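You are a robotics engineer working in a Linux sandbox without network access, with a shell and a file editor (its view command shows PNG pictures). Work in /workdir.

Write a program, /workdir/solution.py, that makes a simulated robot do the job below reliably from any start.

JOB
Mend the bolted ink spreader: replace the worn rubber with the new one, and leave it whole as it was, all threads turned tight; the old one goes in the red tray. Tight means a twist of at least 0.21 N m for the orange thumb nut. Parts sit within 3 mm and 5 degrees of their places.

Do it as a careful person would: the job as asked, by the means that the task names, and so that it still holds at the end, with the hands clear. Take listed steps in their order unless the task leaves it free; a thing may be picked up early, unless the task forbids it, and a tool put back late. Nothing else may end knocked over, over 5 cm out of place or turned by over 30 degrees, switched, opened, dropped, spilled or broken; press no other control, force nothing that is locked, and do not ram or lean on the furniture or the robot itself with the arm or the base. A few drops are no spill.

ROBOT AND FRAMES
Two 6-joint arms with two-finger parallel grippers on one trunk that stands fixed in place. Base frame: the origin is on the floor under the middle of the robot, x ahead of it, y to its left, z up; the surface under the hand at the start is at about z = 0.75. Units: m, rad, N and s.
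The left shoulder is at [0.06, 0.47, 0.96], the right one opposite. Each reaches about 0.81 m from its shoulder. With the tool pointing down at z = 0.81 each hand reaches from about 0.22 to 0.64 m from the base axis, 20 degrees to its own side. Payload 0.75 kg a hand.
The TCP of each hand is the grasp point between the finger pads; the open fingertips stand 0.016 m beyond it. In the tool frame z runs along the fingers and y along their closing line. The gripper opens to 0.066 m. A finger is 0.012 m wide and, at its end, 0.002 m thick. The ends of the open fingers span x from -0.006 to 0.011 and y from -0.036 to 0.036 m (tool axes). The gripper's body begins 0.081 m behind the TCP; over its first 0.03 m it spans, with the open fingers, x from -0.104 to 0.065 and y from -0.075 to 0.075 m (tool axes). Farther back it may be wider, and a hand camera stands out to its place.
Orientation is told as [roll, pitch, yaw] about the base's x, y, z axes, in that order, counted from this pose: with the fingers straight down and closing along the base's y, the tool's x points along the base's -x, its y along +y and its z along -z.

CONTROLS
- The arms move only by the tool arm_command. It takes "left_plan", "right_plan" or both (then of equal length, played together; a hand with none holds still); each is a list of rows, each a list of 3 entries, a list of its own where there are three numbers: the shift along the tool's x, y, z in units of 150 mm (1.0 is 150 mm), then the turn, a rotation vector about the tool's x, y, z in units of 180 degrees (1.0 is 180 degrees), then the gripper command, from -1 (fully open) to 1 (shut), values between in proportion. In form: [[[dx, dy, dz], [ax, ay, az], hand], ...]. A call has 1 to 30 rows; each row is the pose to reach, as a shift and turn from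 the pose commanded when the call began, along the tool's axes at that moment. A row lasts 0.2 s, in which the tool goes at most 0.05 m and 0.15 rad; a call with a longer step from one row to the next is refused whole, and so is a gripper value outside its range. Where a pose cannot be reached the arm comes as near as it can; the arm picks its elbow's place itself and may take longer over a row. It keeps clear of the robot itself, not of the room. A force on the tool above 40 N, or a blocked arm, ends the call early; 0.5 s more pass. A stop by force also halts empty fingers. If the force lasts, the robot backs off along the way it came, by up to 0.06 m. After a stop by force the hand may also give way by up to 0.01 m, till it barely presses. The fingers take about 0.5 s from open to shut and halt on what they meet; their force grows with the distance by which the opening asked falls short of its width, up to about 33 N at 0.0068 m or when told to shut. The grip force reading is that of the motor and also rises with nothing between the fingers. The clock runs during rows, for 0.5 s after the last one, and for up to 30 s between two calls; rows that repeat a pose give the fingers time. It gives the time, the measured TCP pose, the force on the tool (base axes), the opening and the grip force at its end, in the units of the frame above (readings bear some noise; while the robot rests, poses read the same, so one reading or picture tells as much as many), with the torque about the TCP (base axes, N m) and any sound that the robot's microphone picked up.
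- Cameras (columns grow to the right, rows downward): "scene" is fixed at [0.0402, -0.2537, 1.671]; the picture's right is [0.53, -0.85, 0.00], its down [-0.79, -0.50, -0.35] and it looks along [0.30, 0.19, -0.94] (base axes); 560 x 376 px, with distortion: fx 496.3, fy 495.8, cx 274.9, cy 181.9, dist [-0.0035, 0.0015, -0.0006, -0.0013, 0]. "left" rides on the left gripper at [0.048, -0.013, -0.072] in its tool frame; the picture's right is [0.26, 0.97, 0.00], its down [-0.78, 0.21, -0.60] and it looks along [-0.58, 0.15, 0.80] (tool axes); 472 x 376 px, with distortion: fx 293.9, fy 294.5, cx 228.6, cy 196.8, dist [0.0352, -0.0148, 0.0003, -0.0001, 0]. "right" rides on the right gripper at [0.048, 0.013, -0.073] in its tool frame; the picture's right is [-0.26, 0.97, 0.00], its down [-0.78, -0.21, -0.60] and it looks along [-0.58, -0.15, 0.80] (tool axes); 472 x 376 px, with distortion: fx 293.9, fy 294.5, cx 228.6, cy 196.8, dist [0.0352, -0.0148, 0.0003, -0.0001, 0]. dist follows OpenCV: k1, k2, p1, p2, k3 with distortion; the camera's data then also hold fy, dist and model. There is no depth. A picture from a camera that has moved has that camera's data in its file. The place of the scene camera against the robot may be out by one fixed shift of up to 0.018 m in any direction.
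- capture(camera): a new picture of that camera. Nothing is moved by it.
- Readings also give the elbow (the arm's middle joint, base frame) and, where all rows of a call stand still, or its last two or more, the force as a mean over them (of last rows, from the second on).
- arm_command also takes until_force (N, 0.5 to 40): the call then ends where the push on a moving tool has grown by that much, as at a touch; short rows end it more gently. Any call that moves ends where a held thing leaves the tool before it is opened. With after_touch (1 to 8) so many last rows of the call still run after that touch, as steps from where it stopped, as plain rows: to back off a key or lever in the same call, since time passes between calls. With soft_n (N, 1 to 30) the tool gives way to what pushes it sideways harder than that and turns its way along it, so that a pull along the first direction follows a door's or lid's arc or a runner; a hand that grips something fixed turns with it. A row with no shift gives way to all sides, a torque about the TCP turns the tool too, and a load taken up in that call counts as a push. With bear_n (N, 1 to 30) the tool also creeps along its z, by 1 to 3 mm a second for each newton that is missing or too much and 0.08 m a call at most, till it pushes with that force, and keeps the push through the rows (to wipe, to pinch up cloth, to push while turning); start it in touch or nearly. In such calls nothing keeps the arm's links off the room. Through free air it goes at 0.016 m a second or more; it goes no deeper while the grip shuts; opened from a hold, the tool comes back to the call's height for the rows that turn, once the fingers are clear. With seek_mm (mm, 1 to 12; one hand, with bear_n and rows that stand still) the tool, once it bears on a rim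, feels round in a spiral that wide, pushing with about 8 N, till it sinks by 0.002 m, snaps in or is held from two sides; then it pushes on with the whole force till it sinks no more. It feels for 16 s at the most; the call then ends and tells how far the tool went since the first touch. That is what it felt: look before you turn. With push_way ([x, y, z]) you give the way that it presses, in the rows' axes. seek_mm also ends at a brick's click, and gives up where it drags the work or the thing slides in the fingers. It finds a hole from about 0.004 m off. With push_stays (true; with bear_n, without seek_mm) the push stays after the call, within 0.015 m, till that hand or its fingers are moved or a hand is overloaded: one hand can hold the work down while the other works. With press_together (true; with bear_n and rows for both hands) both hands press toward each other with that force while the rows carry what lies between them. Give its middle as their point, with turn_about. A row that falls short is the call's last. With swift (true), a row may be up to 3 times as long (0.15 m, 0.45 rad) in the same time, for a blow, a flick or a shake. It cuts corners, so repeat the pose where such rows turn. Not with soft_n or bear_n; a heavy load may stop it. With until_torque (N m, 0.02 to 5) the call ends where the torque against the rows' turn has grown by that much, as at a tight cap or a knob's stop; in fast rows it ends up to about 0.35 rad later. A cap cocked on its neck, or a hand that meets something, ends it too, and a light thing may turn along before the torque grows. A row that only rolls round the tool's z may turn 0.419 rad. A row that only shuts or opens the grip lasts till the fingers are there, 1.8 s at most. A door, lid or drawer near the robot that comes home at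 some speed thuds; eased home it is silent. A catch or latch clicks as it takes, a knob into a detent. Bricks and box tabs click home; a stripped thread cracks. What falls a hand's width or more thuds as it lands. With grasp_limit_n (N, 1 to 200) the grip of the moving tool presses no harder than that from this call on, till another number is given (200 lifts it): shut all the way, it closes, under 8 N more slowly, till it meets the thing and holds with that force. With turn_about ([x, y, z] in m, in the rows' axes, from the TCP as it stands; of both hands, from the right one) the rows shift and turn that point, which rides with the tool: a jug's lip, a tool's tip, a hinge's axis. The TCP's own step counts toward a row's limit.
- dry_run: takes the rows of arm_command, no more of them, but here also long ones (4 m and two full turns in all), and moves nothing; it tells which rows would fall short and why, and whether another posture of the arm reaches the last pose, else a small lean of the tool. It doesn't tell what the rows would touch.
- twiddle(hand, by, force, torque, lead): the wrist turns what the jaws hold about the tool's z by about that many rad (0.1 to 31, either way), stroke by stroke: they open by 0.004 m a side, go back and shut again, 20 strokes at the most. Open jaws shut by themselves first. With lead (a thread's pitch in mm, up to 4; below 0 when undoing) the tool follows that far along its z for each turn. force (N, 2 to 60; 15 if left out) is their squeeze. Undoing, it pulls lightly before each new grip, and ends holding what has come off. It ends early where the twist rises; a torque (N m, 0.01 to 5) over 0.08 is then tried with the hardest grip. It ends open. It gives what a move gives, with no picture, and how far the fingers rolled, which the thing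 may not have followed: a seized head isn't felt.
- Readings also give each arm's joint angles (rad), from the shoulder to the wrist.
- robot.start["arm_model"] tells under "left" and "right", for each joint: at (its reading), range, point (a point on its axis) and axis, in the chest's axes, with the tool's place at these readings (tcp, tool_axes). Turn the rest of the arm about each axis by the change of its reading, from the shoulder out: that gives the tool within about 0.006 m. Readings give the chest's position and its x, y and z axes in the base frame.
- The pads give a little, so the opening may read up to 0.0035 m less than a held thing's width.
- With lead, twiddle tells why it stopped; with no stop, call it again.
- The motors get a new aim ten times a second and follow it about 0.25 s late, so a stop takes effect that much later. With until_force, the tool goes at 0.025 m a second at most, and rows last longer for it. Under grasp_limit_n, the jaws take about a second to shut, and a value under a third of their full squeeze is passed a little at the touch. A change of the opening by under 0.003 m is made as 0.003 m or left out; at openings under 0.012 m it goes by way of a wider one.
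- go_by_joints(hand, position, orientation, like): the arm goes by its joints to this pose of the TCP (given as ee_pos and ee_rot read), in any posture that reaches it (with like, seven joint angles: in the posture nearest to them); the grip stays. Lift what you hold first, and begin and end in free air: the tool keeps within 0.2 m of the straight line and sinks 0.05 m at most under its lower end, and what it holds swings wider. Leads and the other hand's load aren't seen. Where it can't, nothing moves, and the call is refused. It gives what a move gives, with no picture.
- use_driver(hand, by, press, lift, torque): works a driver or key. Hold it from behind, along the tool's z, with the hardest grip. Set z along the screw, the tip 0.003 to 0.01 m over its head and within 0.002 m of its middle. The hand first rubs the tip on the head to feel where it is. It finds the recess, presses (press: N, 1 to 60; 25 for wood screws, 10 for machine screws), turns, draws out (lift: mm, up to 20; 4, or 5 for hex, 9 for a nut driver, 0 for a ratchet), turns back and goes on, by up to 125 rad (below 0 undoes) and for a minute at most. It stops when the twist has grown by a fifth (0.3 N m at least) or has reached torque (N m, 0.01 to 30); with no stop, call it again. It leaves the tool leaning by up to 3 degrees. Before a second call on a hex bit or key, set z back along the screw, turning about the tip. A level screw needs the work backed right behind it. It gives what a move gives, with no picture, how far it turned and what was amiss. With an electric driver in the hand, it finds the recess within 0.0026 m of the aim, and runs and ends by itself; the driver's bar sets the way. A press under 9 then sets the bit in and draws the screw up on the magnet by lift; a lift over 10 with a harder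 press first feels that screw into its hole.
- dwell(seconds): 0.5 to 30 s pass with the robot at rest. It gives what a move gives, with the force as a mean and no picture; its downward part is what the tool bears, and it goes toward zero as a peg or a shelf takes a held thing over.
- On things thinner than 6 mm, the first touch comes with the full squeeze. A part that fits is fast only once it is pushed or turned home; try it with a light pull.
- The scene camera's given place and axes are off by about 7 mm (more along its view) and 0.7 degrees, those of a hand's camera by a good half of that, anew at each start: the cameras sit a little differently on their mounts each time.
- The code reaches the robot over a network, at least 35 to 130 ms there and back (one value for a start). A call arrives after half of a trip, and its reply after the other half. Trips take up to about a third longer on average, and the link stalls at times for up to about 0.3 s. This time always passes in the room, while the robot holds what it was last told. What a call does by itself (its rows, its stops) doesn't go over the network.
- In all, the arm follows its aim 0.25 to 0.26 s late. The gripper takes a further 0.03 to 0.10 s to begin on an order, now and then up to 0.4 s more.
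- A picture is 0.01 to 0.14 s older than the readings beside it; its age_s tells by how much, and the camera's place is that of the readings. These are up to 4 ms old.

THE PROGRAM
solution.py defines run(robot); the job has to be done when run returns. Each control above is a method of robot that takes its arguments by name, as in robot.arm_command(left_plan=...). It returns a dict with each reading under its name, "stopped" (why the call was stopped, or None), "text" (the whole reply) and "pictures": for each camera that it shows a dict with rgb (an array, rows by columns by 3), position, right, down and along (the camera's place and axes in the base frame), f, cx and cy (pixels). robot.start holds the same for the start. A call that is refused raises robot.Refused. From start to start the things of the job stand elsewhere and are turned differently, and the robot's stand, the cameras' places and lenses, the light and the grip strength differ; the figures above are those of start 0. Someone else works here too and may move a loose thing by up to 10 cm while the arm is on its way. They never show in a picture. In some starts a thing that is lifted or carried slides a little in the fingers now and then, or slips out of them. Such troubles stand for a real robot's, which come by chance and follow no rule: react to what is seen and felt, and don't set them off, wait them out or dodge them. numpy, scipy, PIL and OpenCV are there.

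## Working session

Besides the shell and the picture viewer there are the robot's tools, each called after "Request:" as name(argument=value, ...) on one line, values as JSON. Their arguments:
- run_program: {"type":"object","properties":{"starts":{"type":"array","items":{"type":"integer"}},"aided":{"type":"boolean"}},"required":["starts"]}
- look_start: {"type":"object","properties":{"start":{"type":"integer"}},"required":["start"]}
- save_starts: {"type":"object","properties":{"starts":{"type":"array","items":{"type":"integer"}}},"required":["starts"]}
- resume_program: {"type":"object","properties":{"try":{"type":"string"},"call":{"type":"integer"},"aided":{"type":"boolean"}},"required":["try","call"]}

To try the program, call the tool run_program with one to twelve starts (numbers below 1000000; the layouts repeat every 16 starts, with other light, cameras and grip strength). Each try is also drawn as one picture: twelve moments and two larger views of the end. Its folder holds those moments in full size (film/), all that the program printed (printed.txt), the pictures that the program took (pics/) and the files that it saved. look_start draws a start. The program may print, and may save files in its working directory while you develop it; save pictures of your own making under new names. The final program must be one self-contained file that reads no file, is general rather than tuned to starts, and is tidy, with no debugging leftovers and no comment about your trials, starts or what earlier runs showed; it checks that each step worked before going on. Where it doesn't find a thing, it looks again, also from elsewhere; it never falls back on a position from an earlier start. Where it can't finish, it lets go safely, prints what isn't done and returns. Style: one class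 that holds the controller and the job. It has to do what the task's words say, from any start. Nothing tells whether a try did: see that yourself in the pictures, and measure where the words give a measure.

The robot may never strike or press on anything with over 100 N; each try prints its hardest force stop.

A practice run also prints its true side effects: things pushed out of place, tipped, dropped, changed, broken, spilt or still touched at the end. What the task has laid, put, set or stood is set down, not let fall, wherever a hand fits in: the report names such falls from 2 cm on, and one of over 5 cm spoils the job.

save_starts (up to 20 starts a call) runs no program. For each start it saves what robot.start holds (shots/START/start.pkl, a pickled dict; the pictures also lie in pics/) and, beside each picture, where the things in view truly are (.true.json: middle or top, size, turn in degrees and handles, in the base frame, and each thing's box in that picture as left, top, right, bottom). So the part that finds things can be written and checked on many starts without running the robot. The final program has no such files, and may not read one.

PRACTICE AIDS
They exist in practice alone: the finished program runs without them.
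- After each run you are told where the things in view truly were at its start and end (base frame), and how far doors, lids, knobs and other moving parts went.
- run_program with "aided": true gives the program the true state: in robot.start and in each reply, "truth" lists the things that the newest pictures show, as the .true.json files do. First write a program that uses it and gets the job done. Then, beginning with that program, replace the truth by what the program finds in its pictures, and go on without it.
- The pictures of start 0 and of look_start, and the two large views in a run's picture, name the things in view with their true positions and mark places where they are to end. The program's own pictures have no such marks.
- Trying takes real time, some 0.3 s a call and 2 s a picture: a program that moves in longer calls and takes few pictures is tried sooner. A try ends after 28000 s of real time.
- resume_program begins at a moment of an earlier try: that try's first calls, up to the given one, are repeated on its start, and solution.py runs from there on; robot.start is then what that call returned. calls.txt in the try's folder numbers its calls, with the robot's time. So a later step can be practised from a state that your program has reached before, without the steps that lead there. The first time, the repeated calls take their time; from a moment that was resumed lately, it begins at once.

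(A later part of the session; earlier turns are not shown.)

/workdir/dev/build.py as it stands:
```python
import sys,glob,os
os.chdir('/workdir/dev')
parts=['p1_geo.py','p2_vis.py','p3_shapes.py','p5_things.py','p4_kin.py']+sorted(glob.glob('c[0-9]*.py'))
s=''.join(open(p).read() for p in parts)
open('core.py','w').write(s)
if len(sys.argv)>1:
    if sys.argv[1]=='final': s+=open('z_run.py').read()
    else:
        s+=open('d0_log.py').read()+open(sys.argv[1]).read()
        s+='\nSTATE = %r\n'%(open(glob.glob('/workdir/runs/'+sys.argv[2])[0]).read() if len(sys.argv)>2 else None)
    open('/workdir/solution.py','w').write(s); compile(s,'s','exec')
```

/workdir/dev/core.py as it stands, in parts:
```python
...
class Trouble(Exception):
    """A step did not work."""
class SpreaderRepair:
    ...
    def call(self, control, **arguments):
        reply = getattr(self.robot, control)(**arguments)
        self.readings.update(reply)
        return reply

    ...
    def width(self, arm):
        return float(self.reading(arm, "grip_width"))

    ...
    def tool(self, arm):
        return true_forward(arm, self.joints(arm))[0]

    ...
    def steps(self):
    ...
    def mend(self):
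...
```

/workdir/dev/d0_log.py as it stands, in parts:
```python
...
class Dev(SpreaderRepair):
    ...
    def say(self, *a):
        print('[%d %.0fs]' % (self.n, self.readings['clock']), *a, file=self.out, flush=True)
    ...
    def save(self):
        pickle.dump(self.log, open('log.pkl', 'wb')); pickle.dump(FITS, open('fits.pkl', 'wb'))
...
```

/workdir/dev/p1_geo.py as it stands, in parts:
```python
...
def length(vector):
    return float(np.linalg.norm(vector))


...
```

```bash
cd /workdir; for r in runs/017_* runs/021_* runs/016_* runs/022_*; do echo -n "${r#runs/}: "; grep "roll 0.0[347]" $r/dev.txt | sed 's/.*q6 \([-0-9.]*\) .*M \[\(.*\)\] w.*/\1 \2/' | awk 'NR==1{q=$1}{printf "%.2f:%s ",$1-q,$4}'; echo; done; grep -n "roll\|shut\|sight thumb\|arm_command" runs/021_start59/dev.txt | tail -28 | cut -c1-170
```

```text
017_start17: 0.00:0.26 0.07:0.33 0.10:0.31 0.14:0.29 0.22:0.19 0.30:0.18 0.37:0.09 0.42:0.25 0.48:0.34 0.51:0.37 0.54:0.44 
017_start18: 0.00:0.07 0.05:0.14 0.11:0.29 0.20:0.12 0.28:0.13 0.34:0.14 0.39:0.32 0.42:0.35 0.45:0.37 0.53:0.03 0.59:0.1 0.65:0.22 0.71:0.3 0.76:0.49 0.78:0.53 
017_start19: 0.00:0.15 0.07:0.18 0.14:0.2 0.20:0.2 0.27:0.29 0.33:0.38 0.37:0.33 0.40:0.37 0.43:0.42 0.46:0.4 
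017_start20: 0.00:0.15 0.06:0.14 0.13:0.16 0.20:0.25 0.28:0.1 0.32:0.32 0.35:0.33 0.39:0.35 0.43:0.39 0.46:0.4 0.49:0.43 
017_start22: 0.00:0.16 0.07:0.19 0.14:0.27 0.21:0.3 0.27:0.38 0.30:0.4 0.34:0.38 0.37:0.41 0.40:0.44 
017_start24: 0.00:0.11 0.07:0.14 0.14:0.11 0.20:0.21 0.27:0.24 0.34:0.22 0.40:0.22 0.50:0.05 0.53:0.38 0.60:0.12 0.65:0.31 0.68:0.36 0.71:0.32 0.74:0.4 0.78:0.38 0.81:0.34 0.84:0.44 0.88:0.52 
017_start25: 0.00:0.19 0.07:0.15 0.13:0.28 0.20:0.33 0.23:0.3 0.29:0.41 0.33:0.34 0.37:0.37 0.40:0.36 0.42:0.49 
017_start26: 0.00:0.17 0.05:0.19 0.12:0.26 0.19:0.28 0.26:0.3 0.32:0.41 0.35:0.36 0.38:0.43 0.42:0.42 
017_start27: 0.00:0.21 0.06:0.27 0.13:0.29 0.19:0.31 0.22:0.38 0.26:0.42 0.29:0.42 
017_start28: 0.00:0.22 0.07:0.2 0.14:0.28 0.20:0.33 0.24:0.24 0.29:0.38 0.33:0.37 0.36:0.42 0.39:0.47 
017_start29: 
017_start31: 0.00:0.15 0.07:0.19 0.16:0.03 0.22:0.12 0.29:0.12 0.35:0.24 0.42:0.21 0.48:0.26 0.54:0.35 0.58:0.36 0.62:0.27 0.67:0.44 0.75:0.12 0.78:0.45 0.81:0.46 
021_start22: 0.00:0.14 0.07:0.17 0.13:0.21 0.20:0.24 0.27:0.25 0.33:0.24 0.40:0.39 0.43:0.4 0.46:0.45 
021_start29: 0.00:0.17 0.07:0.19 0.12:0.27 0.19:0.27 0.26:0.31 0.28:0.39 0.32:0.37 0.35:0.41 0.39:0.41 
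021_start34: 0.00:0.12 0.07:0.23 0.14:0.2 0.20:0.24 0.27:0.33 0.30:0.36 0.33:0.33 0.37:0.35 0.40:0.42 0.43:0.4 
021_start38: 0.00:0.11 0.06:0.14 0.12:0.2 0.18:0.3 0.25:0.31 0.29:0.29 0.35:0.39 0.38:0.38 0.41:0.4 0.44:0.44 
021_start39: 
021_start46: 0.00:0.17 0.07:0.15 0.14:0.18 0.22:0.15 0.28:0.21 0.34:0.27 0.41:0.36 0.44:0.28 0.50:0.42 0.53:0.46 
021_start59: 0.00:0.38 0.02:0.39 0.06:0.44 
021_start60: 0.00:0.15 0.06:0.22 0.13:0.26 0.19:0.28 0.27:0.23 0.36:0.12 0.42:0.15 0.49:0.19 0.57:0.11 0.64:0.16 0.69:0.25 0.74:0.39 0.77:0.46 
021_start71: 0.00:0.14 0.08:0.06 0.14:0.2 0.19:0.31 0.23:0.32 0.26:0.36 0.29:0.33 0.32:0.39 0.36:0.34 0.40:0.29 0.50:0.08 0.55:0.21 0.63:0.2 0.72:-0.01 0.76:0.24 0.81:0.42 0.84:0.5 
021_start74: 0.00:0.17 0.06:0.24 0.13:0.26 0.19:0.27 0.26:0.3 0.32:0.38 0.37:0.29 0.42:0.47 0.46:0.41 
016_start16: 0.00:0.19 0.06:0.19 0.13:0.18 0.20:0.27 0.26:0.26 0.33:0.29 0.40:0.32 0.43:0.35 0.47:0.37 0.50:0.36 0.53:0.4 0.56:0.43 
016_start21: 0.00:0.11 0.07:0.11 0.15:0.11 0.22:0.1 0.27:0.23 0.36:0.1 0.40:0.3 0.47:0.35 0.50:0.37 0.53:0.39 0.56:0.46 
016_start23: 0.00:0.09 0.07:0.08 0.14:0.08 0.21:0.11 0.26:0.24 0.32:0.34 0.35:0.42 0.39:0.4 
016_start30: 0.00:0.2 0.06:0.24 0.13:0.29 0.21:0.31 0.25:0.14 0.32:0.19 0.39:0.18 0.45:0.25 0.51:0.35 0.55:0.37 0.58:0.37 0.61:0.42 0.64:0.5 
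022_start39: 0.00:0.15 0.07:0.21 0.13:0.23 0.20:0.32 0.23:0.3 0.31:0.25 0.40:0.06 0.46:0.11 0.52:0.24 0.58:0.37 0.61:0.36 0.65:0.41 0.68:0.41 
251:[300 553s] roll 5.50 None r [-0.12  0.75 67.53] q6 2.74 F [2.9 2.2 0. ] M [0.01 0.06 0.01] w 25.2 12.6
252:[302 558s] roll -5.50 None r [ 0.44  0.25 68.46] q6 -2.74 F [-0.3 -0.5 -0.1] M [ 0.13 -0.07 -0.01] w 40.3 0.0
254:[307 566s] shut r [ 0.74  0.62 65.05] q6 -2.74 F [4.2 3.  0.4] M [ 0.01 -0.01  0.04] w 25.2 12.4
255:[308 569s] arm_command {'until_torque': 0.1} STOP: None | right joints allow a turn about the tool's z of: [0.175, -5.76]
256:[308 569s] roll 5.50 None r [-0.17  1.48 65.72] q6 2.75 F [ 3.1  2.5 -2. ] M [-0.12  0.12  0.02] w 25.2 12.8
257:[310 574s] roll -5.51 None r [ 0.58  2.11 68.34] q6 -2.74 F [ 0.9  0.6 -0.6] M [-0.03  0.08  0.01] w 40.3 0.2
259:[315 582s] shut r [ 0.58  0.95 64.59] q6 -2.74 F [ 0.8  0.6 -0.1] M [ 0.03 -0.03  0.  ] w 25.2 12.5
260:[316 585s] arm_command {'until_torque': 0.1} STOP: None | right joints allow a turn about the tool's z of: [0.175, -5.76]
261:[316 585s] roll 5.50 None r [ 0.18  0.9  64.8 ] q6 2.75 F [ 2.8  2.3 -0.2] M [-0.08  0.09 -0.03] w 25.2 12.9
262:[318 590s] roll -5.51 None r [ 0.88  1.25 65.14] q6 -2.74 F [-1.1 -1.3  0.3] M [ 0.03 -0.02  0.01] w 40.3 0.2
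264:[319 592s] shut r [ 1.03  1.13 65.55] q6 -2.75 F [-2.9 -3.4 -0.3] M [ 0.12 -0.07 -0.04] w 25.2 13.3
265:[320 596s] arm_command {'until_torque': 0.1} STOP: None | right joints allow a turn about the tool's z of: [0.175, -5.76]
266:[320 596s] roll 5.50 None r [-0.03  1.53 64.81] q6 2.74 F [1.2 0.  0.5] M [ 0.1  -0.08  0.05] w 25.2 13.1
267:[322 601s] roll -5.50 None r [-0.23  0.76 63.76] q6 -2.74 F [4.7 4.4 0.5] M [-0.09  0.06  0.01] w 40.3 0.1
269:[323 603s] shut r [ 0.26  0.74 64.86] q6 -2.75 F [2.1 1.8 0.2] M [0.02 0.06 0.03] w 25.2 12.8
270:[324 609s] arm_command {'until_torque': 0.1} STOP: None | right joints allow a turn about the tool's z of: [0.175, -5.76]
271:[324 609s] roll 5.50 None r [-0.18  0.97 64.49] q6 2.74 F [-3.9 -3.5 -0.1] M [ 0.1  -0.06  0.07] w 25.2 12.4
272:[326 614s] roll -5.50 None r [ 0.73  2.47 67.57] q6 -2.74 F [-4.5 -4.5 -0.2] M [ 0.07 -0.13  0.01] w 40.3 0.1
274:[331 622s] shut r [ 0.8   1.   64.17] q6 -2.74 F [2.9 2.8 1.2] M [-0.11  0.12  0.  ] w 25.2 13.0
275:[332 624s] arm_command {'until_torque': 0.1} STOP: stopped in row 6 (right hand): the torque grew by the amount asked; the commanded pose is now the measured one | ri
276:[332 624s] roll 5.50 stopped in row 6 (right hand): the torque grew by the amount asked; the commanded pose is now the measured one r [ 2.49 -1.15 64.34] q6 -1.88 F [
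279:[336 629s]   sight thumb nut 0.83 0.83 1.00 [ 0.36  0.12 43.91] [  0.03  -0.44 136.08] err [ 0.34  0.07 -0.09] tilt 0
280:[338 632s] roll 0.00 None r [-1.7   2.53 86.73] q6 -1.89 F [ 1.9  3.8 -0.2] M [-0.06  0.01 -0.01] w 40.3 0.0
283:[341 636s] shut r [-0.06 -0.66 60.97] q6 -1.90 F [-2.6 -2.   0.3] M [ 0.04 -0.06 -0.03] w 24.8 33.3
284:[342 637s] roll 0.07 None r [ 0.34 -0.35 61.03] q6 -1.87 F [2.9 2.8 0. ] M [-0.07  0.16  0.38] w 24.8 33.0
285:[343 638s] roll 0.04 None r [ 0.44 -0.45 60.99] q6 -1.85 F [-2.  -2.6  0.5] M [ 0.18 -0.06  0.39] w 24.8 33.0
286:[344 639s] roll 0.04 None r [ 0.36 -0.32 60.96] q6 -1.81 F [0.5 0.1 0.2] M [-0.05  0.05  0.44] w 24.8 32.9
289:[348 644s]   sight thumb nut 0.85 0.85 1.00 [ 0.01 -0.33 43.59] [ -0.12  -0.74 131.47] err [-0.04 -0.4  -0.41] tilt 0
```

```bash
cd /workdir; cat > dev/sh.py <<'EOF'
import sys,glob
from PIL import Image, ImageDraw
run=sys.argv[1]; ims=[]
for n in sys.argv[2:]:
    p=glob.glob(f'/workdir/runs/{run}/pics/{int(n):03d}_*.png')[0]
    im=Image.open(p).convert('RGB').resize((378,301)); ImageDraw.Draw(im).text((4,4),p.split("/")[-1],fill=(255,255,0)); ims.append(im)
W,H=ims[0].size; c=min(4,len(ims))
sh=Image.new('RGB',(W*c,H*((len(ims)+c-1)//c)))
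for i,im in enumerate(ims): sh.paste(im,((i%c)*W,(i//c)*H))
sh.save('/workdir/v/a.png')
EOF
python3 dev/sh.py 023_start103 97 104 118 120 131 141 143 150 152 155 158 164
```

```text
(no output)
```

View /workdir/v/a.png

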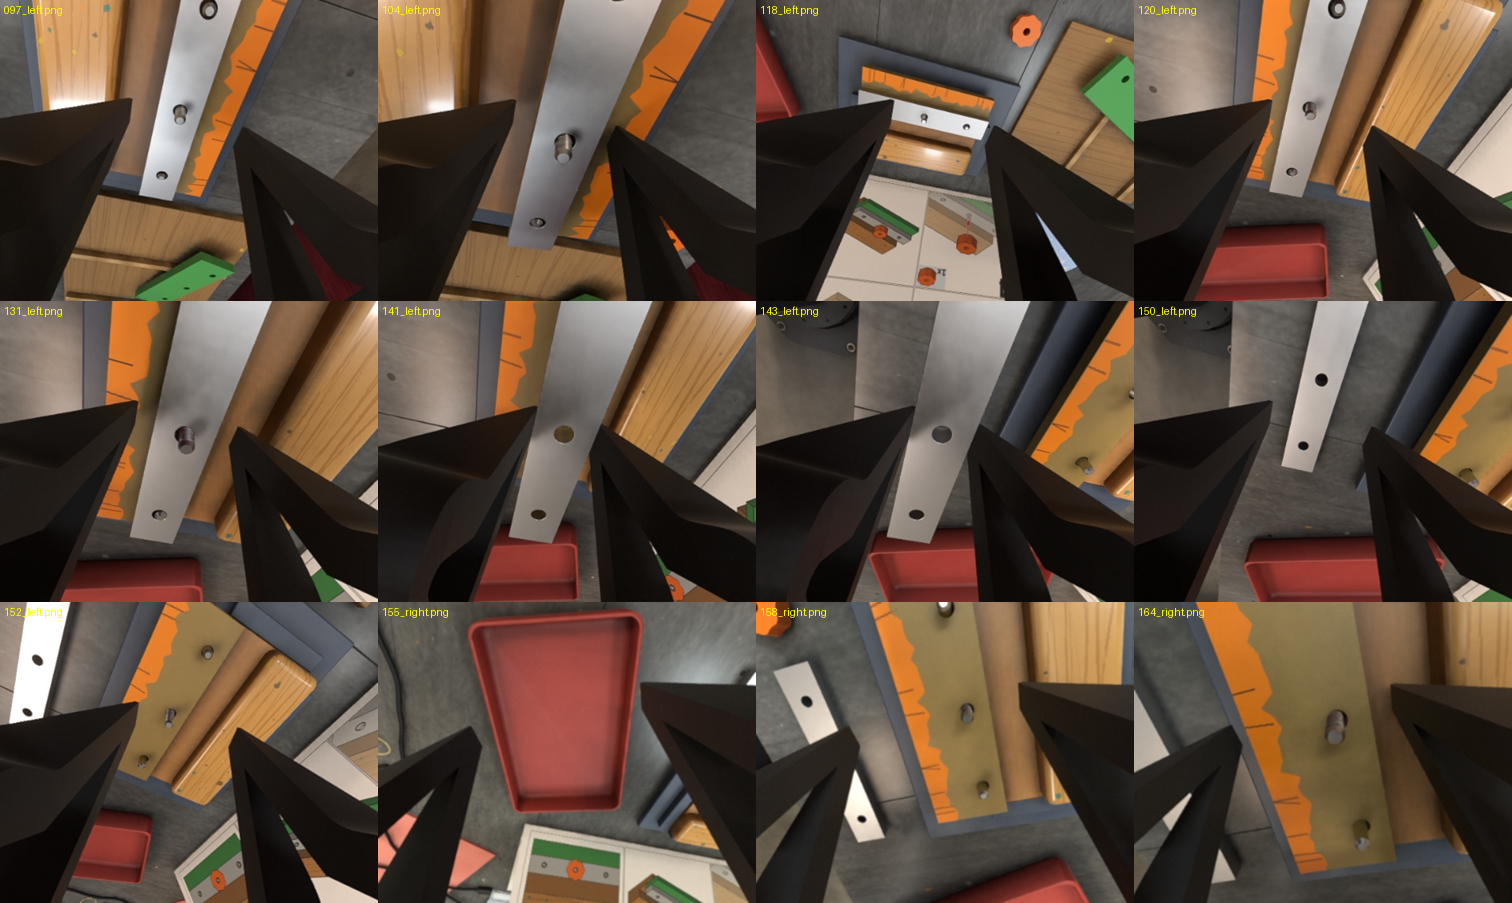

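```bash
cd /workdir/dev; cat > e22.py <<'EOF'
# practice only: let parts fall out of the fingers in mid-carry, to exercise the recovery
CHANCE = 0.7
def experiment(x):
    rng = np.random.default_rng(int(abs(x.robot.start['left_ee_pos'][0] * 1e4) + abs(x.robot.start['right_ee_pos'][1] * 1e7)) + 1)
    done, plain, state = set(), x.command, dict(key=None, wait=0)
    def command(arm, steps, **o):
        far = max(length(s[:3]) for s in steps)
        if arm.held and not o and far > 0.025 and len(steps) > 4:
            key = (arm.held.name, getattr(x, 'k', 0))
            if key != state['key']:
                state.update(key=key, wait=int(rng.integers(0, 3)) if rng.random() < CHANCE else 99)
            if key not in done and state['wait'] <= 0:
                done.add(key)
                k = int(rng.integers(1, len(steps) - 2)); wide = float(np.clip(1 - 2 * (x.width(arm) + 0.008) / 0.066, -1, 1))
                seq = list(steps[:k + 2]) + [steps[min(k + 2, len(steps) - 1)]] * 4
                rows = [[(s[:3] / 0.15).tolist(), (s[3:] / np.pi).tolist(), arm.grip if i < k else wide] for i, s in enumerate(seq)]
                x.call('arm_command', **{arm.side + '_plan': rows})
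                plain(arm, [np.zeros(6)] * 4)
                x.call('capture', camera='scene')
                T = [t for t in x.readings.get('truth') or [] if t['name'].endswith(arm.held.name)]
                info = T and ((np.array(T[0]['centre']) - x.S0) * 1000, T[0]['tilt'])
                x.say('DROP', key, 'tool', x.tool(arm)[:3, 3] * 1000, 'w %.1f' % (x.width(arm) * 1000), 'lies', info)
                raise Trouble('dropped %s %s' % (key[0], info))
            state['wait'] -= 1
        return plain(arm, steps, **o)
    x.command = command
    mark = x.mark
    def marked(name):
        keep = {k: x.__dict__.pop(k) for k in ('command', 'mark')}
        mark(name); x.__dict__.update(keep)
    x.mark = marked
    x.mend()
EOF
python3 build.py e22.py && echo built
```

```text
built
```

Request:
run_program(starts=[32,33,35,36,37,40,41,42,43,44], aided=true)

```text
start 32: the program ran to its end; ended at 678 s after 371 calls; force stops 0; side effects: none; picture: runs/024_start32/film.png
truly, at the start (base frame, m): new rubber middle [0.386, 0.071, 0.768], turned 19.0 degrees; clamp bar middle [0.405, -0.11, 0.789], turned -90.0 degrees; orange thumb nut middle [0.405, -0.11, 0.802], turned -90.0 degrees; worn rubber middle [0.394, -0.11, 0.779], turned -90.0 degrees; red tray top [0.395, -0.35, 0.754], turned -100.0 degrees; spares board middle [0.387, 0.143, 0.758], turned -95.0 degrees; spreader handle middle [0.436, -0.11, 0.783], turned -90.0 degrees; spreader jig middle [0.425, -0.11, 0.762], turned -90.0 degrees; red tray middle [0.395, -0.35, 0.764], turned -100.0 degrees; spreader leaflet middle [0.612, -0.134, 0.883], turned -90.0 degrees
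truly, at the end (base frame, m): new rubber middle [0.394, -0.109, 0.779], turned -91.0 degrees; clamp bar middle [0.405, -0.109, 0.789], turned -91.0 degrees; orange thumb nut middle [0.405, -0.109, 0.802], turned -140.0 degrees; worn rubber middle [0.394, -0.352, 0.758], turned -10.0 degrees; red tray top [0.395, -0.35, 0.754], turned -100.0 degrees; red tray middle [0.395, -0.35, 0.764], turned -100.0 degrees; rubber band middle [0.458, -0.531, 0.751], turned -90.0 degrees; rubber band middle [0.48, -0.605, 0.754], turned -90.0 degrees; rubber band middle [0.482, -0.601, 0.752], turned -90.0 degrees; rubber band middle [0.489, -0.6, 0.755], turned -90.0 degrees; jar lid middle [0.564, -0.576, 0.813], turned -90.0 degrees; rubber band middle [0.488, -0.599, 0.751], turned -90.0 degrees; masking tape wad middle [0.432, -0.665, 0.758], turned -115.0 degrees; cardboard sheet middle [0.375, -0.69, 0.752], turned -90.0 degrees; cloth scrap middle [0.526, 0.308, 0.751], its own corners [[0.499, 0.354, 0.751], [0.504, 0.291, 0.751], [0.543, 0.264, 0.751], [0.563, 0.324, 0.751]], 100% lying open; pigment jar middle [0.564, -0.576, 0.784], turned -90.0 degrees
92 dropped clamp bar (array([-100.,   23.,    5.]), 0)
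126 dropped worn rubber (array([  20., -253.,   21.]), 11)
171 dropped new rubber (array([-18., 182.,  18.]), 5)
229 dropped clamp bar (array([-73.,  -5.,   5.]), 0)
The spreader is mended and the worn rubber lies in the red tray.
calls 371 clock 678.0 real 1387

start 33: the program ran to its end; ended at 534 s after 289 calls; force stops 4, the hardest at 44 N; side effects: none; picture: runs/024_start33/film.png
truly, at the start (base frame, m): new rubber middle [0.403, 0.328, 0.768], turned -170.0 degrees; clamp bar middle [0.405, 0.04, 0.789], turned -90.0 degrees; orange thumb nut middle [0.405, 0.04, 0.802], turned -90.0 degrees; worn rubber middle [0.394, 0.04, 0.779], turned -90.0 degrees; red tray top [0.385, -0.17, 0.754], turned -94.0 degrees; spares board middle [0.379, 0.325, 0.758], turned -90.0 degrees; red tray middle [0.385, -0.17, 0.764], turned -94.0 degrees; spreader handle middle [0.436, 0.04, 0.783], turned -90.0 degrees; spreader jig middle [0.425, 0.04, 0.762], turned -90.0 degrees; spreader leaflet middle [0.617, 0.011, 0.883], turned -91.0 degrees; foam offcut middle [0.635, 0.294, 0.752], its own corners [[0.558, 0.375, 0.752], [0.545, 0.232, 0.752], [0.709, 0.237, 0.752], [0.726, 0.334, 0.752]], 100% lying open; flowered cloth middle [0.643, 0.361, 0.753], its own corners [[0.535, 0.475, 0.753], [0.525, 0.272, 0.751], [0.739, 0.33, 0.756], [0.715, 0.422, 0.752]], 100% lying open; cloth scrap middle [0.526, 0.458, 0.751], its own corners [[0.499, 0.504, 0.751], [0.504, 0.441, 0.751], [0.543, 0.414, 0.751], [0.563, 0.474, 0.751]], 100% lying open; rubber band middle [0.458, -0.381, 0.751], turned -90.0 degrees
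truly, at the end (base frame, m): new rubber middle [0.396, 0.04, 0.779], turned -90.0 degrees; clamp bar middle [0.334, 0.058, 0.755], turned -85.0 degrees; orange thumb nut middle [0.301, 0.115, 0.758], turned -99.0 degrees; worn rubber middle [0.385, -0.17, 0.758], turned -5.0 degrees; red tray top [0.385, -0.169, 0.754], turned -94.0 degrees; cardboard sheet middle [0.375, -0.54, 0.752], turned -90.0 degrees; spares board middle [0.379, 0.325, 0.758], turned -90.0 degrees; masking tape wad middle [0.432, -0.515, 0.758], turned -115.0 degrees; rubber band middle [0.458, -0.381, 0.751], turned -90.0 degrees; bottle cap middle [0.554, -0.553, 0.89], turned -162.0 degrees; rubber band middle [0.48, -0.455, 0.754], turned -90.0 degrees; rubber band middle [0.482, -0.451, 0.752], turned -90.0 degrees; rubber band middle [0.489, -0.45, 0.755], turned -90.0 degrees; rubber band middle [0.488, -0.449, 0.751], turned -90.0 degrees; cardboard disc middle [0.483, -0.51, 0.751], turned -90.0 degrees; jar lid middle [0.564, -0.426, 0.813], turned -90.0 degrees
65 dropped thumb nut (array([-100.,   75.,    8.]), 0)
133 dropped worn rubber (array([  21., -225.,   22.]), 11)
206 dropped clamp bar (array([-71.,  18.,   5.]), 0)
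219 the left arm was stopped: stopped in row 4 (left hand): the force on the tool passed its limit at 42 N (the readings are from after the stop); the com
234 the left arm was stopped: stopped in row 3 (left hand): the force on the tool passed its limit at 44 N (the readings are from after the stop); the com
248 the fingers do not get down beside the clamp bar
250 the left arm was stopped: stopped in row 1 (left hand): the force on the tool passed its limit at 40 N (the readings are from after the stop); the com
265 the fingers do not get down beside the clamp bar
267 the left arm was stopped: stopped in row 1 (left hand): the force on the tool passed its limit at 40 N (the readings are from after the stop); the com
284 the fingers do not get down beside the clamp bar
Not done: put the clamp bar on; screw the thumb nut on tight; check the whole spreader
calls 289 clock 533.9 real 1082

start 35: the program ran to its end; ended at 627 s after 359 calls; force stops 0; side effects: none; picture: runs/024_start35/film.png
truly, at the start (base frame, m): new rubber middle [0.293, 0.338, 0.769], turned -47.0 degrees; clamp bar middle [0.355, 0.04, 0.789], turned -90.0 degrees; orange thumb nut middle [0.355, 0.04, 0.802], turned -90.0 degrees; worn rubber middle [0.344, 0.04, 0.779], turned -90.0 degrees; red tray top [0.35, -0.154, 0.754], turned -82.0 degrees; red tray middle [0.35, -0.154, 0.764], turned -82.0 degrees; spreader handle middle [0.386, 0.04, 0.783], turned -90.0 degrees; spreader jig middle [0.375, 0.04, 0.762], turned -90.0 degrees; spreader leaflet middle [0.585, 0.01, 0.883], turned -90.0 degrees; spares board middle [0.366, 0.281, 0.758], turned -91.0 degrees; rubber band middle [0.408, -0.381, 0.751], turned -90.0 degrees; cord offcut middle [0.461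, -0.382, 0.752]; foam offcut middle [0.585, 0.294, 0.752], its own corners [[0.508, 0.375, 0.752], [0.495, 0.232, 0.752], [0.659, 0.237, 0.752], [0.676, 0.334, 0.752]], 100% lying open; flowered cloth middle [0.593, 0.362, 0.753], its own corners [[0.485, 0.475, 0.753], [0.475, 0.272, 0.751], [0.689, 0.33, 0.756], [0.665, 0.422, 0.752]], 100% lying open; cloth scrap middle [0.476, 0.458, 0.751], its own corners [[0.449, 0.504, 0.751], [0.454, 0.441, 0.751], [0.493, 0.414, 0.751], [0.513, 0.474, 0.751]], 100% lying open; rubber band middle [0.439, -0.45, 0.755], turned -90.0 degrees
truly, at the end (base frame, m): new rubber middle [0.344, 0.04, 0.779], turned -91.0 degrees; clamp bar middle [0.355, 0.041, 0.789], turned -91.0 degrees; orange thumb nut middle [0.355, 0.041, 0.802], turned 175.0 degrees; worn rubber middle [0.351, -0.155, 0.758], turned -172.0 degrees; red tray top [0.35, -0.154, 0.754], turned -82.0 degrees; masking tape wad middle [0.382, -0.515, 0.758], turned -115.0 degrees; cardboard sheet middle [0.325, -0.54, 0.752], turned -90.0 degrees; rubber band middle [0.408, -0.381, 0.751], turned -90.0 degrees; rubber band middle [0.43, -0.455, 0.754], turned -90.0 degrees; rubber band middle [0.432, -0.451, 0.752], turned -90.0 degrees; rubber band middle [0.439, -0.45, 0.755], turned -90.0 degrees; rubber band middle [0.438, -0.449, 0.751], turned -90.0 degrees; jar lid middle [0.514, -0.426, 0.813], turned -90.0 degrees; cardboard disc middle [0.433, -0.51, 0.751], turned -90.0 degrees; spares board middle [0.366, 0.281, 0.758], turned -91.0 degrees; cord offcut middle [0.461, -0.382, 0.752]
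126 dropped worn rubber (array([  -4., -195.,    8.]), 0)
146 dropped new rubber (array([-63., 296.,  19.]), 5)
208 dropped clamp bar (array([-76.,  20.,   5.]), 180)
261 dropped thumb nut (array([-105.,   76.,    8.]), 0)
The spreader is mended and the worn rubber lies in the red tray.
calls 359 clock 627.4 real 1271

start 36: the program ran to its end; ended at 898 s after 470 calls; force stops 0; side effects: none; picture: runs/024_start36/film.png
truly, at the start (base frame, m): new rubber middle [0.337, 0.268, 0.769], turned -141.0 degrees; clamp bar middle [0.405, -0.01, 0.789], turned -90.0 degrees; orange thumb nut middle [0.405, -0.01, 0.802], turned -90.0 degrees; worn rubber middle [0.394, -0.01, 0.779], turned -90.0 degrees; red tray top [0.369, -0.204, 0.754], turned -87.0 degrees; red tray middle [0.369, -0.204, 0.764], turned -87.0 degrees; spreader handle middle [0.436, -0.01, 0.783], turned -90.0 degrees; spares board middle [0.38, 0.27, 0.758], turned -87.0 degrees; spreader jig middle [0.425, -0.01, 0.762], turned -90.0 degrees; spreader leaflet middle [0.615, -0.044, 0.883], turned -88.0 degrees; foam offcut middle [0.635, 0.244, 0.752], its own corners [[0.558, 0.325, 0.752], [0.545, 0.182, 0.752], [0.709, 0.187, 0.752], [0.726, 0.284, 0.752]], 100% lying open; cloth scrap middle [0.526, 0.408, 0.751], its own corners [[0.499, 0.454, 0.751], [0.504, 0.391, 0.751], [0.543, 0.364, 0.751], [0.563, 0.424, 0.751]], 100% lying open; flowered cloth middle [0.643, 0.311, 0.753], its own corners [[0.535, 0.425, 0.753], [0.525, 0.222, 0.751], [0.739, 0.28, 0.756], [0.715, 0.372, 0.752]], 100% lying open; rubber band middle [0.458, -0.431, 0.751], turned -90.0 degrees
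truly, at the end (base frame, m): new rubber middle [0.394, -0.01, 0.779], turned -91.0 degrees; clamp bar middle [0.405, -0.01, 0.789], turned -91.0 degrees; orange thumb nut middle [0.405, -0.009, 0.802], turned -83.0 degrees; worn rubber middle [0.367, -0.203, 0.758], turned -176.0 degrees; red tray top [0.369, -0.204, 0.754], turned -87.0 degrees; rubber band middle [0.458, -0.431, 0.751], turned -90.0 degrees; cardboard sheet middle [0.375, -0.59, 0.752], turned -90.0 degrees; masking tape wad middle [0.432, -0.565, 0.758], turned -115.0 degrees; spares board middle [0.38, 0.27, 0.758], turned -87.0 degrees; cord offcut middle [0.511, -0.432, 0.752]; bottle cap middle [0.554, -0.603, 0.89], turned -162.0 degrees; cloth scrap middle [0.526, 0.408, 0.751], its own corners [[0.499, 0.454, 0.751], [0.504, 0.391, 0.751], [0.543, 0.364, 0.751], [0.563, 0.424, 0.751]], 100% lying open; jar lid middle [0.564, -0.476, 0.813], turned -90.0 degrees; cardboard disc middle [0.483, -0.56, 0.751], turned -90.0 degrees; red tray middle [0.369, -0.204, 0.764], turned -87.0 degrees; cardboard disc middle [0.522, -0.535, 0.751], turned -90.0 degrees
95 dropped clamp bar (array([-72.,   9.,   5.]), 180)
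106 the fingers do not get down beside the clamp bar
158 dropped worn rubber (array([-10.,  -1.,  46.]), 42)
164 the worn rubber is not where it was
180 the worn rubber is not where it was
240 dropped new rubber (array([-34.,  14.,  23.]), 18)
257 the right arm was stopped: stopped in row 5 (right hand): the held thing left the tool; the commanded pose is now the measured one
303 dropped clamp bar (array([-102.,   24.,    5.]), 180)
359 dropped thumb nut (array([-74., -67.,   8.]), 0)
The spreader is mended and the worn rubber lies in the red tray.
calls 470 clock 898.3 real 1661

start 37: the program ran to its end; ended at 642 s after 370 calls; force stops 0; side effects: none; picture: runs/024_start37/film.png
truly, at the start (base frame, m): new rubber middle [0.456, 0.138, 0.768], turned 10.0 degrees; clamp bar middle [0.405, -0.11, 0.789], turned -90.0 degrees; orange thumb nut middle [0.405, -0.11, 0.802], turned -90.0 degrees; worn rubber middle [0.394, -0.11, 0.779], turned -90.0 degrees; red tray top [0.401, -0.307, 0.754], turned -98.0 degrees; spares board middle [0.391, 0.188, 0.758], turned -87.0 degrees; spreader handle middle [0.436, -0.11, 0.783], turned -90.0 degrees; spreader jig middle [0.425, -0.11, 0.762], turned -90.0 degrees; red tray middle [0.401, -0.307, 0.764], turned -98.0 degrees; foam offcut middle [0.635, 0.144, 0.752], its own corners [[0.558, 0.225, 0.752], [0.545, 0.082, 0.752], [0.709, 0.087, 0.752], [0.726, 0.184, 0.752]], 100% lying open; spreader leaflet middle [0.635, -0.14, 0.883], turned -90.0 degrees; flowered cloth middle [0.643, 0.211, 0.753], its own corners [[0.535, 0.325, 0.753], [0.525, 0.122, 0.751], [0.739, 0.18, 0.756], [0.715, 0.272, 0.752]], 100% lying open; cloth scrap middle [0.526, 0.308, 0.751], its own corners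 [[0.499, 0.354, 0.751], [0.504, 0.291, 0.751], [0.543, 0.264, 0.751], [0.563, 0.324, 0.751]], 100% lying open
truly, at the end (base frame, m): new rubber middle [0.395, -0.11, 0.779], turned -91.0 degrees; clamp bar middle [0.405, -0.111, 0.789], turned -90.0 degrees; worn rubber middle [0.401, -0.307, 0.758], turned -8.0 degrees; red tray middle [0.402, -0.307, 0.764], turned -98.0 degrees; rubber band middle [0.458, -0.531, 0.751], turned -90.0 degrees; spares board middle [0.39, 0.189, 0.758], turned -86.0 degrees; cloth scrap middle [0.526, 0.308, 0.751], its own corners [[0.499, 0.354, 0.751], [0.504, 0.291, 0.751], [0.543, 0.264, 0.751], [0.563, 0.324, 0.751]], 100% lying open; rubber band middle [0.48, -0.605, 0.754], turned -90.0 degrees; rubber band middle [0.482, -0.601, 0.752], turned -90.0 degrees; rubber band middle [0.489, -0.6, 0.755], turned -90.0 degrees; rubber band middle [0.488, -0.599, 0.751], turned -90.0 degrees; jar lid middle [0.564, -0.576, 0.813], turned -90.0 degrees; masking tape wad middle [0.432, -0.665, 0.758], turned -115.0 degrees; cardboard sheet middle [0.375, -0.69, 0.752], turned -90.0 degrees; cardboard disc middle [0.483, -0.66, 0.751], turned -90.0 degrees; cardboard disc middle [0.522, -0.635, 0.751], turned -90.0 degrees
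64 dropped thumb nut (array([-98., -72.,   8.]), 0)
122 dropped worn rubber (array([  25., -104.,   40.]), 11)
224 dropped clamp bar (array([-75., -27.,   5.]), 0)
The spreader is mended and the worn rubber lies in the red tray.
calls 370 clock 641.6 real 1291

start 40: the program ran to its end; ended at 620 s after 356 calls; force stops 0; side effects: none; picture: runs/024_start40/film.png
truly, at the start (base frame, m): new rubber middle [0.323, 0.341, 0.771], turned 98.0 degrees; clamp bar middle [0.405, 0.04, 0.789], turned -90.0 degrees; orange thumb nut middle [0.405, 0.04, 0.802], turned -90.0 degrees; worn rubber middle [0.394, 0.04, 0.779], turned -90.0 degrees; red tray top [0.37, -0.206, 0.754], turned -83.0 degrees; red tray middle [0.37, -0.206, 0.764], turned -83.0 degrees; spreader handle middle [0.436, 0.04, 0.783], turned -90.0 degrees; spreader jig middle [0.425, 0.04, 0.762], turned -90.0 degrees; spreader leaflet middle [0.635, 0.01, 0.883], turned -90.0 degrees; spares board middle [0.405, 0.306, 0.758], turned -91.0 degrees; rubber band middle [0.458, -0.381, 0.751], turned -90.0 degrees; cord offcut middle [0.511, -0.382, 0.752]
truly, at the end (base frame, m): new rubber middle [0.395, 0.038, 0.779], turned -89.0 degrees; clamp bar middle [0.405, 0.04, 0.789], turned -89.0 degrees; orange thumb nut middle [0.341, 0.114, 0.758], turned -150.0 degrees; worn rubber middle [0.369, -0.209, 0.758], turned -172.0 degrees; red tray top [0.37, -0.208, 0.754], turned -83.0 degrees; cardboard sheet middle [0.375, -0.54, 0.752], turned -90.0 degrees; masking tape wad middle [0.432, -0.515, 0.758], turned -115.0 degrees; spares board middle [0.404, 0.306, 0.758], turned -91.0 degrees; rubber band middle [0.458, -0.381, 0.751], turned -90.0 degrees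; bottle cap middle [0.554, -0.553, 0.89], turned -162.0 degrees; rubber band middle [0.48, -0.455, 0.754], turned -90.0 degrees; rubber band middle [0.482, -0.451, 0.752], turned -90.0 degrees; rubber band middle [0.489, -0.45, 0.755], turned -90.0 degrees; rubber band middle [0.488, -0.449, 0.751], turned -90.0 degrees; cardboard disc middle [0.483, -0.51, 0.751], turned -90.0 degrees; jar lid middle [0.564, -0.426, 0.813], turned -90.0 degrees
136 dropped worn rubber (array([ -75., -175.,   24.]), 29)
182 dropped new rubber (array([-84., 302.,  21.]), 0)
248 dropped clamp bar (array([-89., -12.,   5.]), 0)
297 dropped thumb nut (array([-64.,  74.,   8.]), 180)
307 the thumb nut has moved
313 the thumb nut is not where it was
321 the thumb nut is not where it was
329 the thumb nut is not where it was
337 the thumb nut is not where it was
345 the thumb nut is not where it was
353 the thumb nut is not where it was
Not done: screw the thumb nut on tight; check the whole spreader
calls 356 clock 620.5 real 1221

start 41: the program ran to its end; ended at 1258 s after 506 calls; force stops 0; side effects: none; picture: runs/024_start41/film.png
truly, at the start (base frame, m): new rubber middle [0.424, 0.117, 0.77], turned -163.0 degrees; clamp bar middle [0.405, -0.11, 0.789], turned -90.0 degrees; orange thumb nut middle [0.405, -0.11, 0.802], turned -90.0 degrees; worn rubber middle [0.394, -0.11, 0.779], turned -90.0 degrees; red tray top [0.376, -0.343, 0.754], turned -102.0 degrees; spares board middle [0.375, 0.127, 0.758], turned -91.0 degrees; spreader handle middle [0.436, -0.11, 0.783], turned -90.0 degrees; spreader jig middle [0.425, -0.11, 0.762], turned -90.0 degrees; red tray middle [0.376, -0.343, 0.764], turned -102.0 degrees; spreader leaflet middle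 [0.627, -0.145, 0.883], turned -89.0 degrees; rubber band middle [0.459, -0.531, 0.751], turned -90.0 degrees
truly, at the end (base frame, m): new rubber middle [0.394, -0.111, 0.779], turned -90.0 degrees; clamp bar middle [0.404, -0.111, 0.789], turned -90.0 degrees; orange thumb nut middle [0.304, -0.188, 0.758], turned -50.0 degrees; worn rubber middle [0.376, -0.342, 0.758], turned -12.0 degrees; red tray top [0.378, -0.342, 0.754], turned -102.0 degrees; red tray middle [0.378, -0.342, 0.764], turned -102.0 degrees; rubber band middle [0.459, -0.531, 0.751], turned -90.0 degrees; cord offcut middle [0.511, -0.532, 0.752]; rubber band middle [0.48, -0.605, 0.754], turned -90.0 degrees; rubber band middle [0.482, -0.601, 0.752], turned -90.0 degrees; rubber band middle [0.489, -0.6, 0.755], turned -90.0 degrees; rubber band middle [0.488, -0.599, 0.751], turned -90.0 degrees; jar lid middle [0.564, -0.576, 0.813], turned -90.0 degrees; masking tape wad middle [0.432, -0.665, 0.758], turned -115.0 degrees; cardboard sheet middle [0.375, -0.69, 0.752], turned -90.0 degrees; cloth scrap middle [0.526, 0.308, 0.751], its own corners [[0.499, 0.354, 0.751], [0.504, 0.291, 0.751], [0.543, 0.264, 0.751], [0.563, 0.324, 0.751]], 100% lying open
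177 dropped new rubber (array([-46., 153.,  17.]), 5)
234 dropped clamp bar (array([-90.,  20.,   5.]), 0)
271 the thumb nut has moved
277 the thumb nut is not where it was
287 the thumb nut is not where it was
338 the thumb nut is nowhere to be seen
359 the thumb nut is not where it was
409 the thumb nut is not where it was
458 the thumb nut is nowhere to be seen
504 the thumb nut is nowhere to be seen
Not done: screw the thumb nut on tight; check the whole spreader
calls 506 clock 1258.1 real 2492

start 42: the program ran to its end; ended at 1593 s after 593 calls; force stops 0; side effects: none; picture: runs/024_start42/film.png
truly, at the start (base frame, m): new rubber middle [0.482, 0.181, 0.771], turned 169.0 degrees; clamp bar middle [0.455, -0.16, 0.789], turned -90.0 degrees; orange thumb nut middle [0.455, -0.16, 0.802], turned -90.0 degrees; worn rubber middle [0.444, -0.16, 0.779], turned -90.0 degrees; red tray top [0.435, -0.389, 0.754], turned -89.0 degrees; spares board middle [0.457, 0.102, 0.758], turned -91.0 degrees; red tray middle [0.435, -0.389, 0.764], turned -89.0 degrees; spreader handle middle [0.486, -0.16, 0.783], turned -90.0 degrees; spreader jig middle [0.475, -0.16, 0.762], turned -90.0 degrees; spreader leaflet middle [0.685, -0.19, 0.883], turned -90.0 degrees; cloth scrap middle [0.576, 0.258, 0.751], its own corners [[0.549, 0.304, 0.751], [0.554, 0.241, 0.751], [0.593, 0.214, 0.751], [0.613, 0.274, 0.751]], 100% lying open; flowered cloth middle [0.693, 0.162, 0.753], its own corners [[0.585, 0.275, 0.753], [0.575, 0.072, 0.751], [0.789, 0.13, 0.756], [0.765, 0.222, 0.752]], 100% lying open; foam offcut middle [0.685, 0.094, 0.752], its own corners [[0.608, 0.175, 0.752], [0.595, 0.032, 0.752], [0.759, 0.037, 0.752], [0.776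, 0.134, 0.752]], 100% lying open
truly, at the end (base frame, m): new rubber middle [0.444, -0.16, 0.779], turned -90.0 degrees; clamp bar middle [0.485, -0.123, 0.787], turned -90.0 degrees; orange thumb nut middle [0.354, -0.235, 0.758], turned -96.0 degrees; worn rubber middle [0.435, -0.388, 0.758], turned -178.0 degrees; red tray top [0.435, -0.389, 0.754], turned -89.0 degrees; red tray middle [0.435, -0.389, 0.764], turned -89.0 degrees; rubber band middle [0.509, -0.581, 0.751], turned -90.0 degrees; cord offcut middle [0.561, -0.582, 0.752]; rubber band middle [0.53, -0.655, 0.754], turned -90.0 degrees; rubber band middle [0.532, -0.651, 0.752], turned -90.0 degrees; rubber band middle [0.539, -0.65, 0.755], turned -90.0 degrees; rubber band middle [0.538, -0.649, 0.751], turned -90.0 degrees; jar lid middle [0.614, -0.626, 0.813], turned -90.0 degrees; cardboard sheet middle [0.425, -0.74, 0.752], turned -90.0 degrees; spreader handle middle [0.486, -0.16, 0.783], turned -90.0 degrees; spreader jig middle [0.475, -0.16, 0.762], turned -90.0 degrees
57 dropped thumb nut (array([-145.,   -6.,    8.]), 0)
101 dropped clamp bar (array([-22.,   2.,  38.]), 5)
117 the right arm was stopped: stopped in row 6 (right hand): the held thing left the tool; the commanded pose is now the measured one
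128 the clamp bar is not between the fingers
143 the right arm was stopped: stopped in row 6 (right hand): the held thing left the tool; the commanded pose is now the measured one
160 the right arm was stopped: stopped in row 7 (right hand): the held thing left the tool; the commanded pose is now the measured one
296 dropped clamp bar (array([30., 37., 37.]), 90)
339 the clamp bar is nowhere to be seen
383 the clamp bar is nowhere to be seen
426 the clamp bar is nowhere to be seen
467 the clamp bar is nowhere to be seen
509 the clamp bar is nowhere to be seen
549 the clamp bar is nowhere to be seen
591 the clamp bar is nowhere to be seen
Not done: put the clamp bar on; screw the thumb nut on tight; check the whole spreader
calls 593 clock 1593.2 real 3043

start 43: the program ran to its end; ended at 1612 s after 608 calls; force stops 0; side effects: none; picture: runs/024_start43/film.png
truly, at the start (base frame, m): new rubber middle [0.5, 0.145, 0.77], turned 110.0 degrees; clamp bar middle [0.455, -0.06, 0.789], turned -90.0 degrees; orange thumb nut middle [0.455, -0.06, 0.802], turned -90.0 degrees; worn rubber middle [0.444, -0.06, 0.779], turned -90.0 degrees; red tray top [0.461, -0.309, 0.754], turned -92.0 degrees; spreader handle middle [0.486, -0.06, 0.783], turned -90.0 degrees; spreader jig middle [0.475, -0.06, 0.762], turned -90.0 degrees; red tray middle [0.461, -0.309, 0.764], turned -92.0 degrees; spares board middle [0.44, 0.198, 0.758], turned -99.0 degrees; spreader leaflet middle [0.685, -0.09, 0.883], turned -90.0 degrees; rubber band middle [0.509, -0.481, 0.751], turned -90.0 degrees; cord offcut middle [0.561, -0.482, 0.752]
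truly, at the end (base frame, m): new rubber middle [0.444, -0.06, 0.779], turned -90.0 degrees; clamp bar middle [0.454, -0.059, 0.789], turned -90.0 degrees; orange thumb nut middle [0.475, -0.101, 0.788], turned -88.0 degrees; worn rubber middle [0.46, -0.308, 0.758], turned -2.0 degrees; red tray top [0.461, -0.309, 0.754], turned -92.0 degrees; red tray middle [0.461, -0.309, 0.764], turned -92.0 degrees; rubber band middle [0.509, -0.481, 0.751], turned -90.0 degrees; cardboard sheet middle [0.425, -0.64, 0.752], turned -90.0 degrees; masking tape wad middle [0.482, -0.615, 0.758], turned -115.0 degrees; rubber band middle [0.53, -0.555, 0.754], turned -90.0 degrees; rubber band middle [0.532, -0.551, 0.752], turned -90.0 degrees; rubber band middle [0.539, -0.55, 0.755], turned -90.0 degrees; rubber band middle [0.538, -0.549, 0.751], turned -90.0 degrees; spares board middle [0.44, 0.198, 0.758], turned -99.0 degrees; cord offcut middle [0.561, -0.482, 0.752]; cardboard disc middle [0.533, -0.61, 0.751], turned -90.0 degrees
126 dropped worn rubber (array([  41., -192.,   32.]), 0)
165 dropped new rubber (array([ 43., 204.,  20.]), 5)
216 the right arm was stopped: stopped in row 4 (right hand): the held thing left the tool; the commanded pose is now the measured one
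269 dropped thumb nut (array([ 20., -41.,  38.]), 90)
317 the thumb nut is nowhere to be seen
366 the thumb nut is nowhere to be seen
414 the thumb nut is nowhere to be seen
462 the thumb nut is nowhere to be seen
510 the thumb nut is nowhere to be seen
558 the thumb nut is nowhere to be seen
606 the thumb nut is nowhere to be seen
Not done: screw the thumb nut on tight; check the whole spreader
calls 608 clock 1611.9 real 3188

start 44: the program ran to its end; ended at 457 s after 236 calls; force stops 0; side effects: none; picture: runs/024_start44/film.png
truly, at the start (base frame, m): new rubber middle [0.334, 0.3, 0.769], turned -63.0 degrees; clamp bar middle [0.355, -0.06, 0.789], turned -90.0 degrees; orange thumb nut middle [0.355, -0.06, 0.802], turned -90.0 degrees; worn rubber middle [0.344, -0.06, 0.779], turned -90.0 degrees; red tray top [0.315, -0.275, 0.754], turned -88.0 degrees; spares board middle [0.356, 0.199, 0.758], turned -94.0 degrees; spreader handle middle [0.386, -0.06, 0.783], turned -90.0 degrees; spreader jig middle [0.375, -0.06, 0.762], turned -90.0 degrees; red tray middle [0.315, -0.275, 0.764], turned -88.0 degrees; foam offcut middle [0.585, 0.194, 0.752], its own corners [[0.508, 0.275, 0.752], [0.495, 0.132, 0.752], [0.659, 0.137, 0.752], [0.676, 0.234, 0.752]], 100% lying open; spreader leaflet middle [0.585, -0.09, 0.883], turned -90.0 degrees; flowered cloth middle [0.593, 0.262, 0.753], its own corners [[0.485, 0.375, 0.753], [0.475, 0.172, 0.751], [0.689, 0.23, 0.756], [0.665, 0.322, 0.752]], 100% lying open; cloth scrap middle [0.476, 0.358, 0.751], its own corners [[0.449, 0.404, 0.751], [0.454, 0.341, 0.751], [0.493, 0.314, 0.751], [0.513, 0.374, 0.751]], 100% lying open
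truly, at the end (base frame, m): new rubber middle [0.346, -0.06, 0.779], turned -90.0 degrees; clamp bar middle [0.377, -0.053, 0.787], turned -89.0 degrees; orange thumb nut middle [0.255, -0.136, 0.758], turned -50.0 degrees; worn rubber middle [0.304, -0.276, 0.758], turned -178.0 degrees; red tray top [0.315, -0.275, 0.754], turned -88.0 degrees; rubber band middle [0.408, -0.481, 0.751], turned -90.0 degrees; red tray middle [0.315, -0.275, 0.764], turned -88.0 degrees; jar lid middle [0.514, -0.526, 0.813], turned -90.0 degrees; cord offcut middle [0.461, -0.482, 0.752]; rubber band middle [0.43, -0.555, 0.754], turned -90.0 degrees; rubber band middle [0.432, -0.551, 0.752], turned -90.0 degrees; rubber band middle [0.439, -0.55, 0.755], turned -90.0 degrees; rubber band middle [0.438, -0.549, 0.751], turned -90.0 degrees; masking tape wad middle [0.382, -0.615, 0.758], turned -115.0 degrees; cloth scrap middle [0.476, 0.358, 0.751], its own corners [[0.449, 0.404, 0.751], [0.454, 0.341, 0.751], [0.493, 0.314, 0.751], [0.513, 0.374, 0.751]], 100% lying open; bottle cap middle [0.504, -0.653, 0.89], turned -162.0 degrees
123 dropped worn rubber (array([ -51., -216.,    8.]), 0)
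149 dropped new rubber (array([-48., 175.,  16.]), 5)
210 dropped clamp bar (array([22.,  7., 37.]), 90)
222 the clamp bar is out of reach
224 the clamp bar is out of reach
226 the clamp bar is out of reach
228 the clamp bar is out of reach
230 the clamp bar is out of reach
232 the clamp bar is out of reach
234 the clamp bar is out of reach
Not done: put the clamp bar on; screw the thumb nut on tight; check the whole spreader
calls 236 clock 456.8 real 919
```

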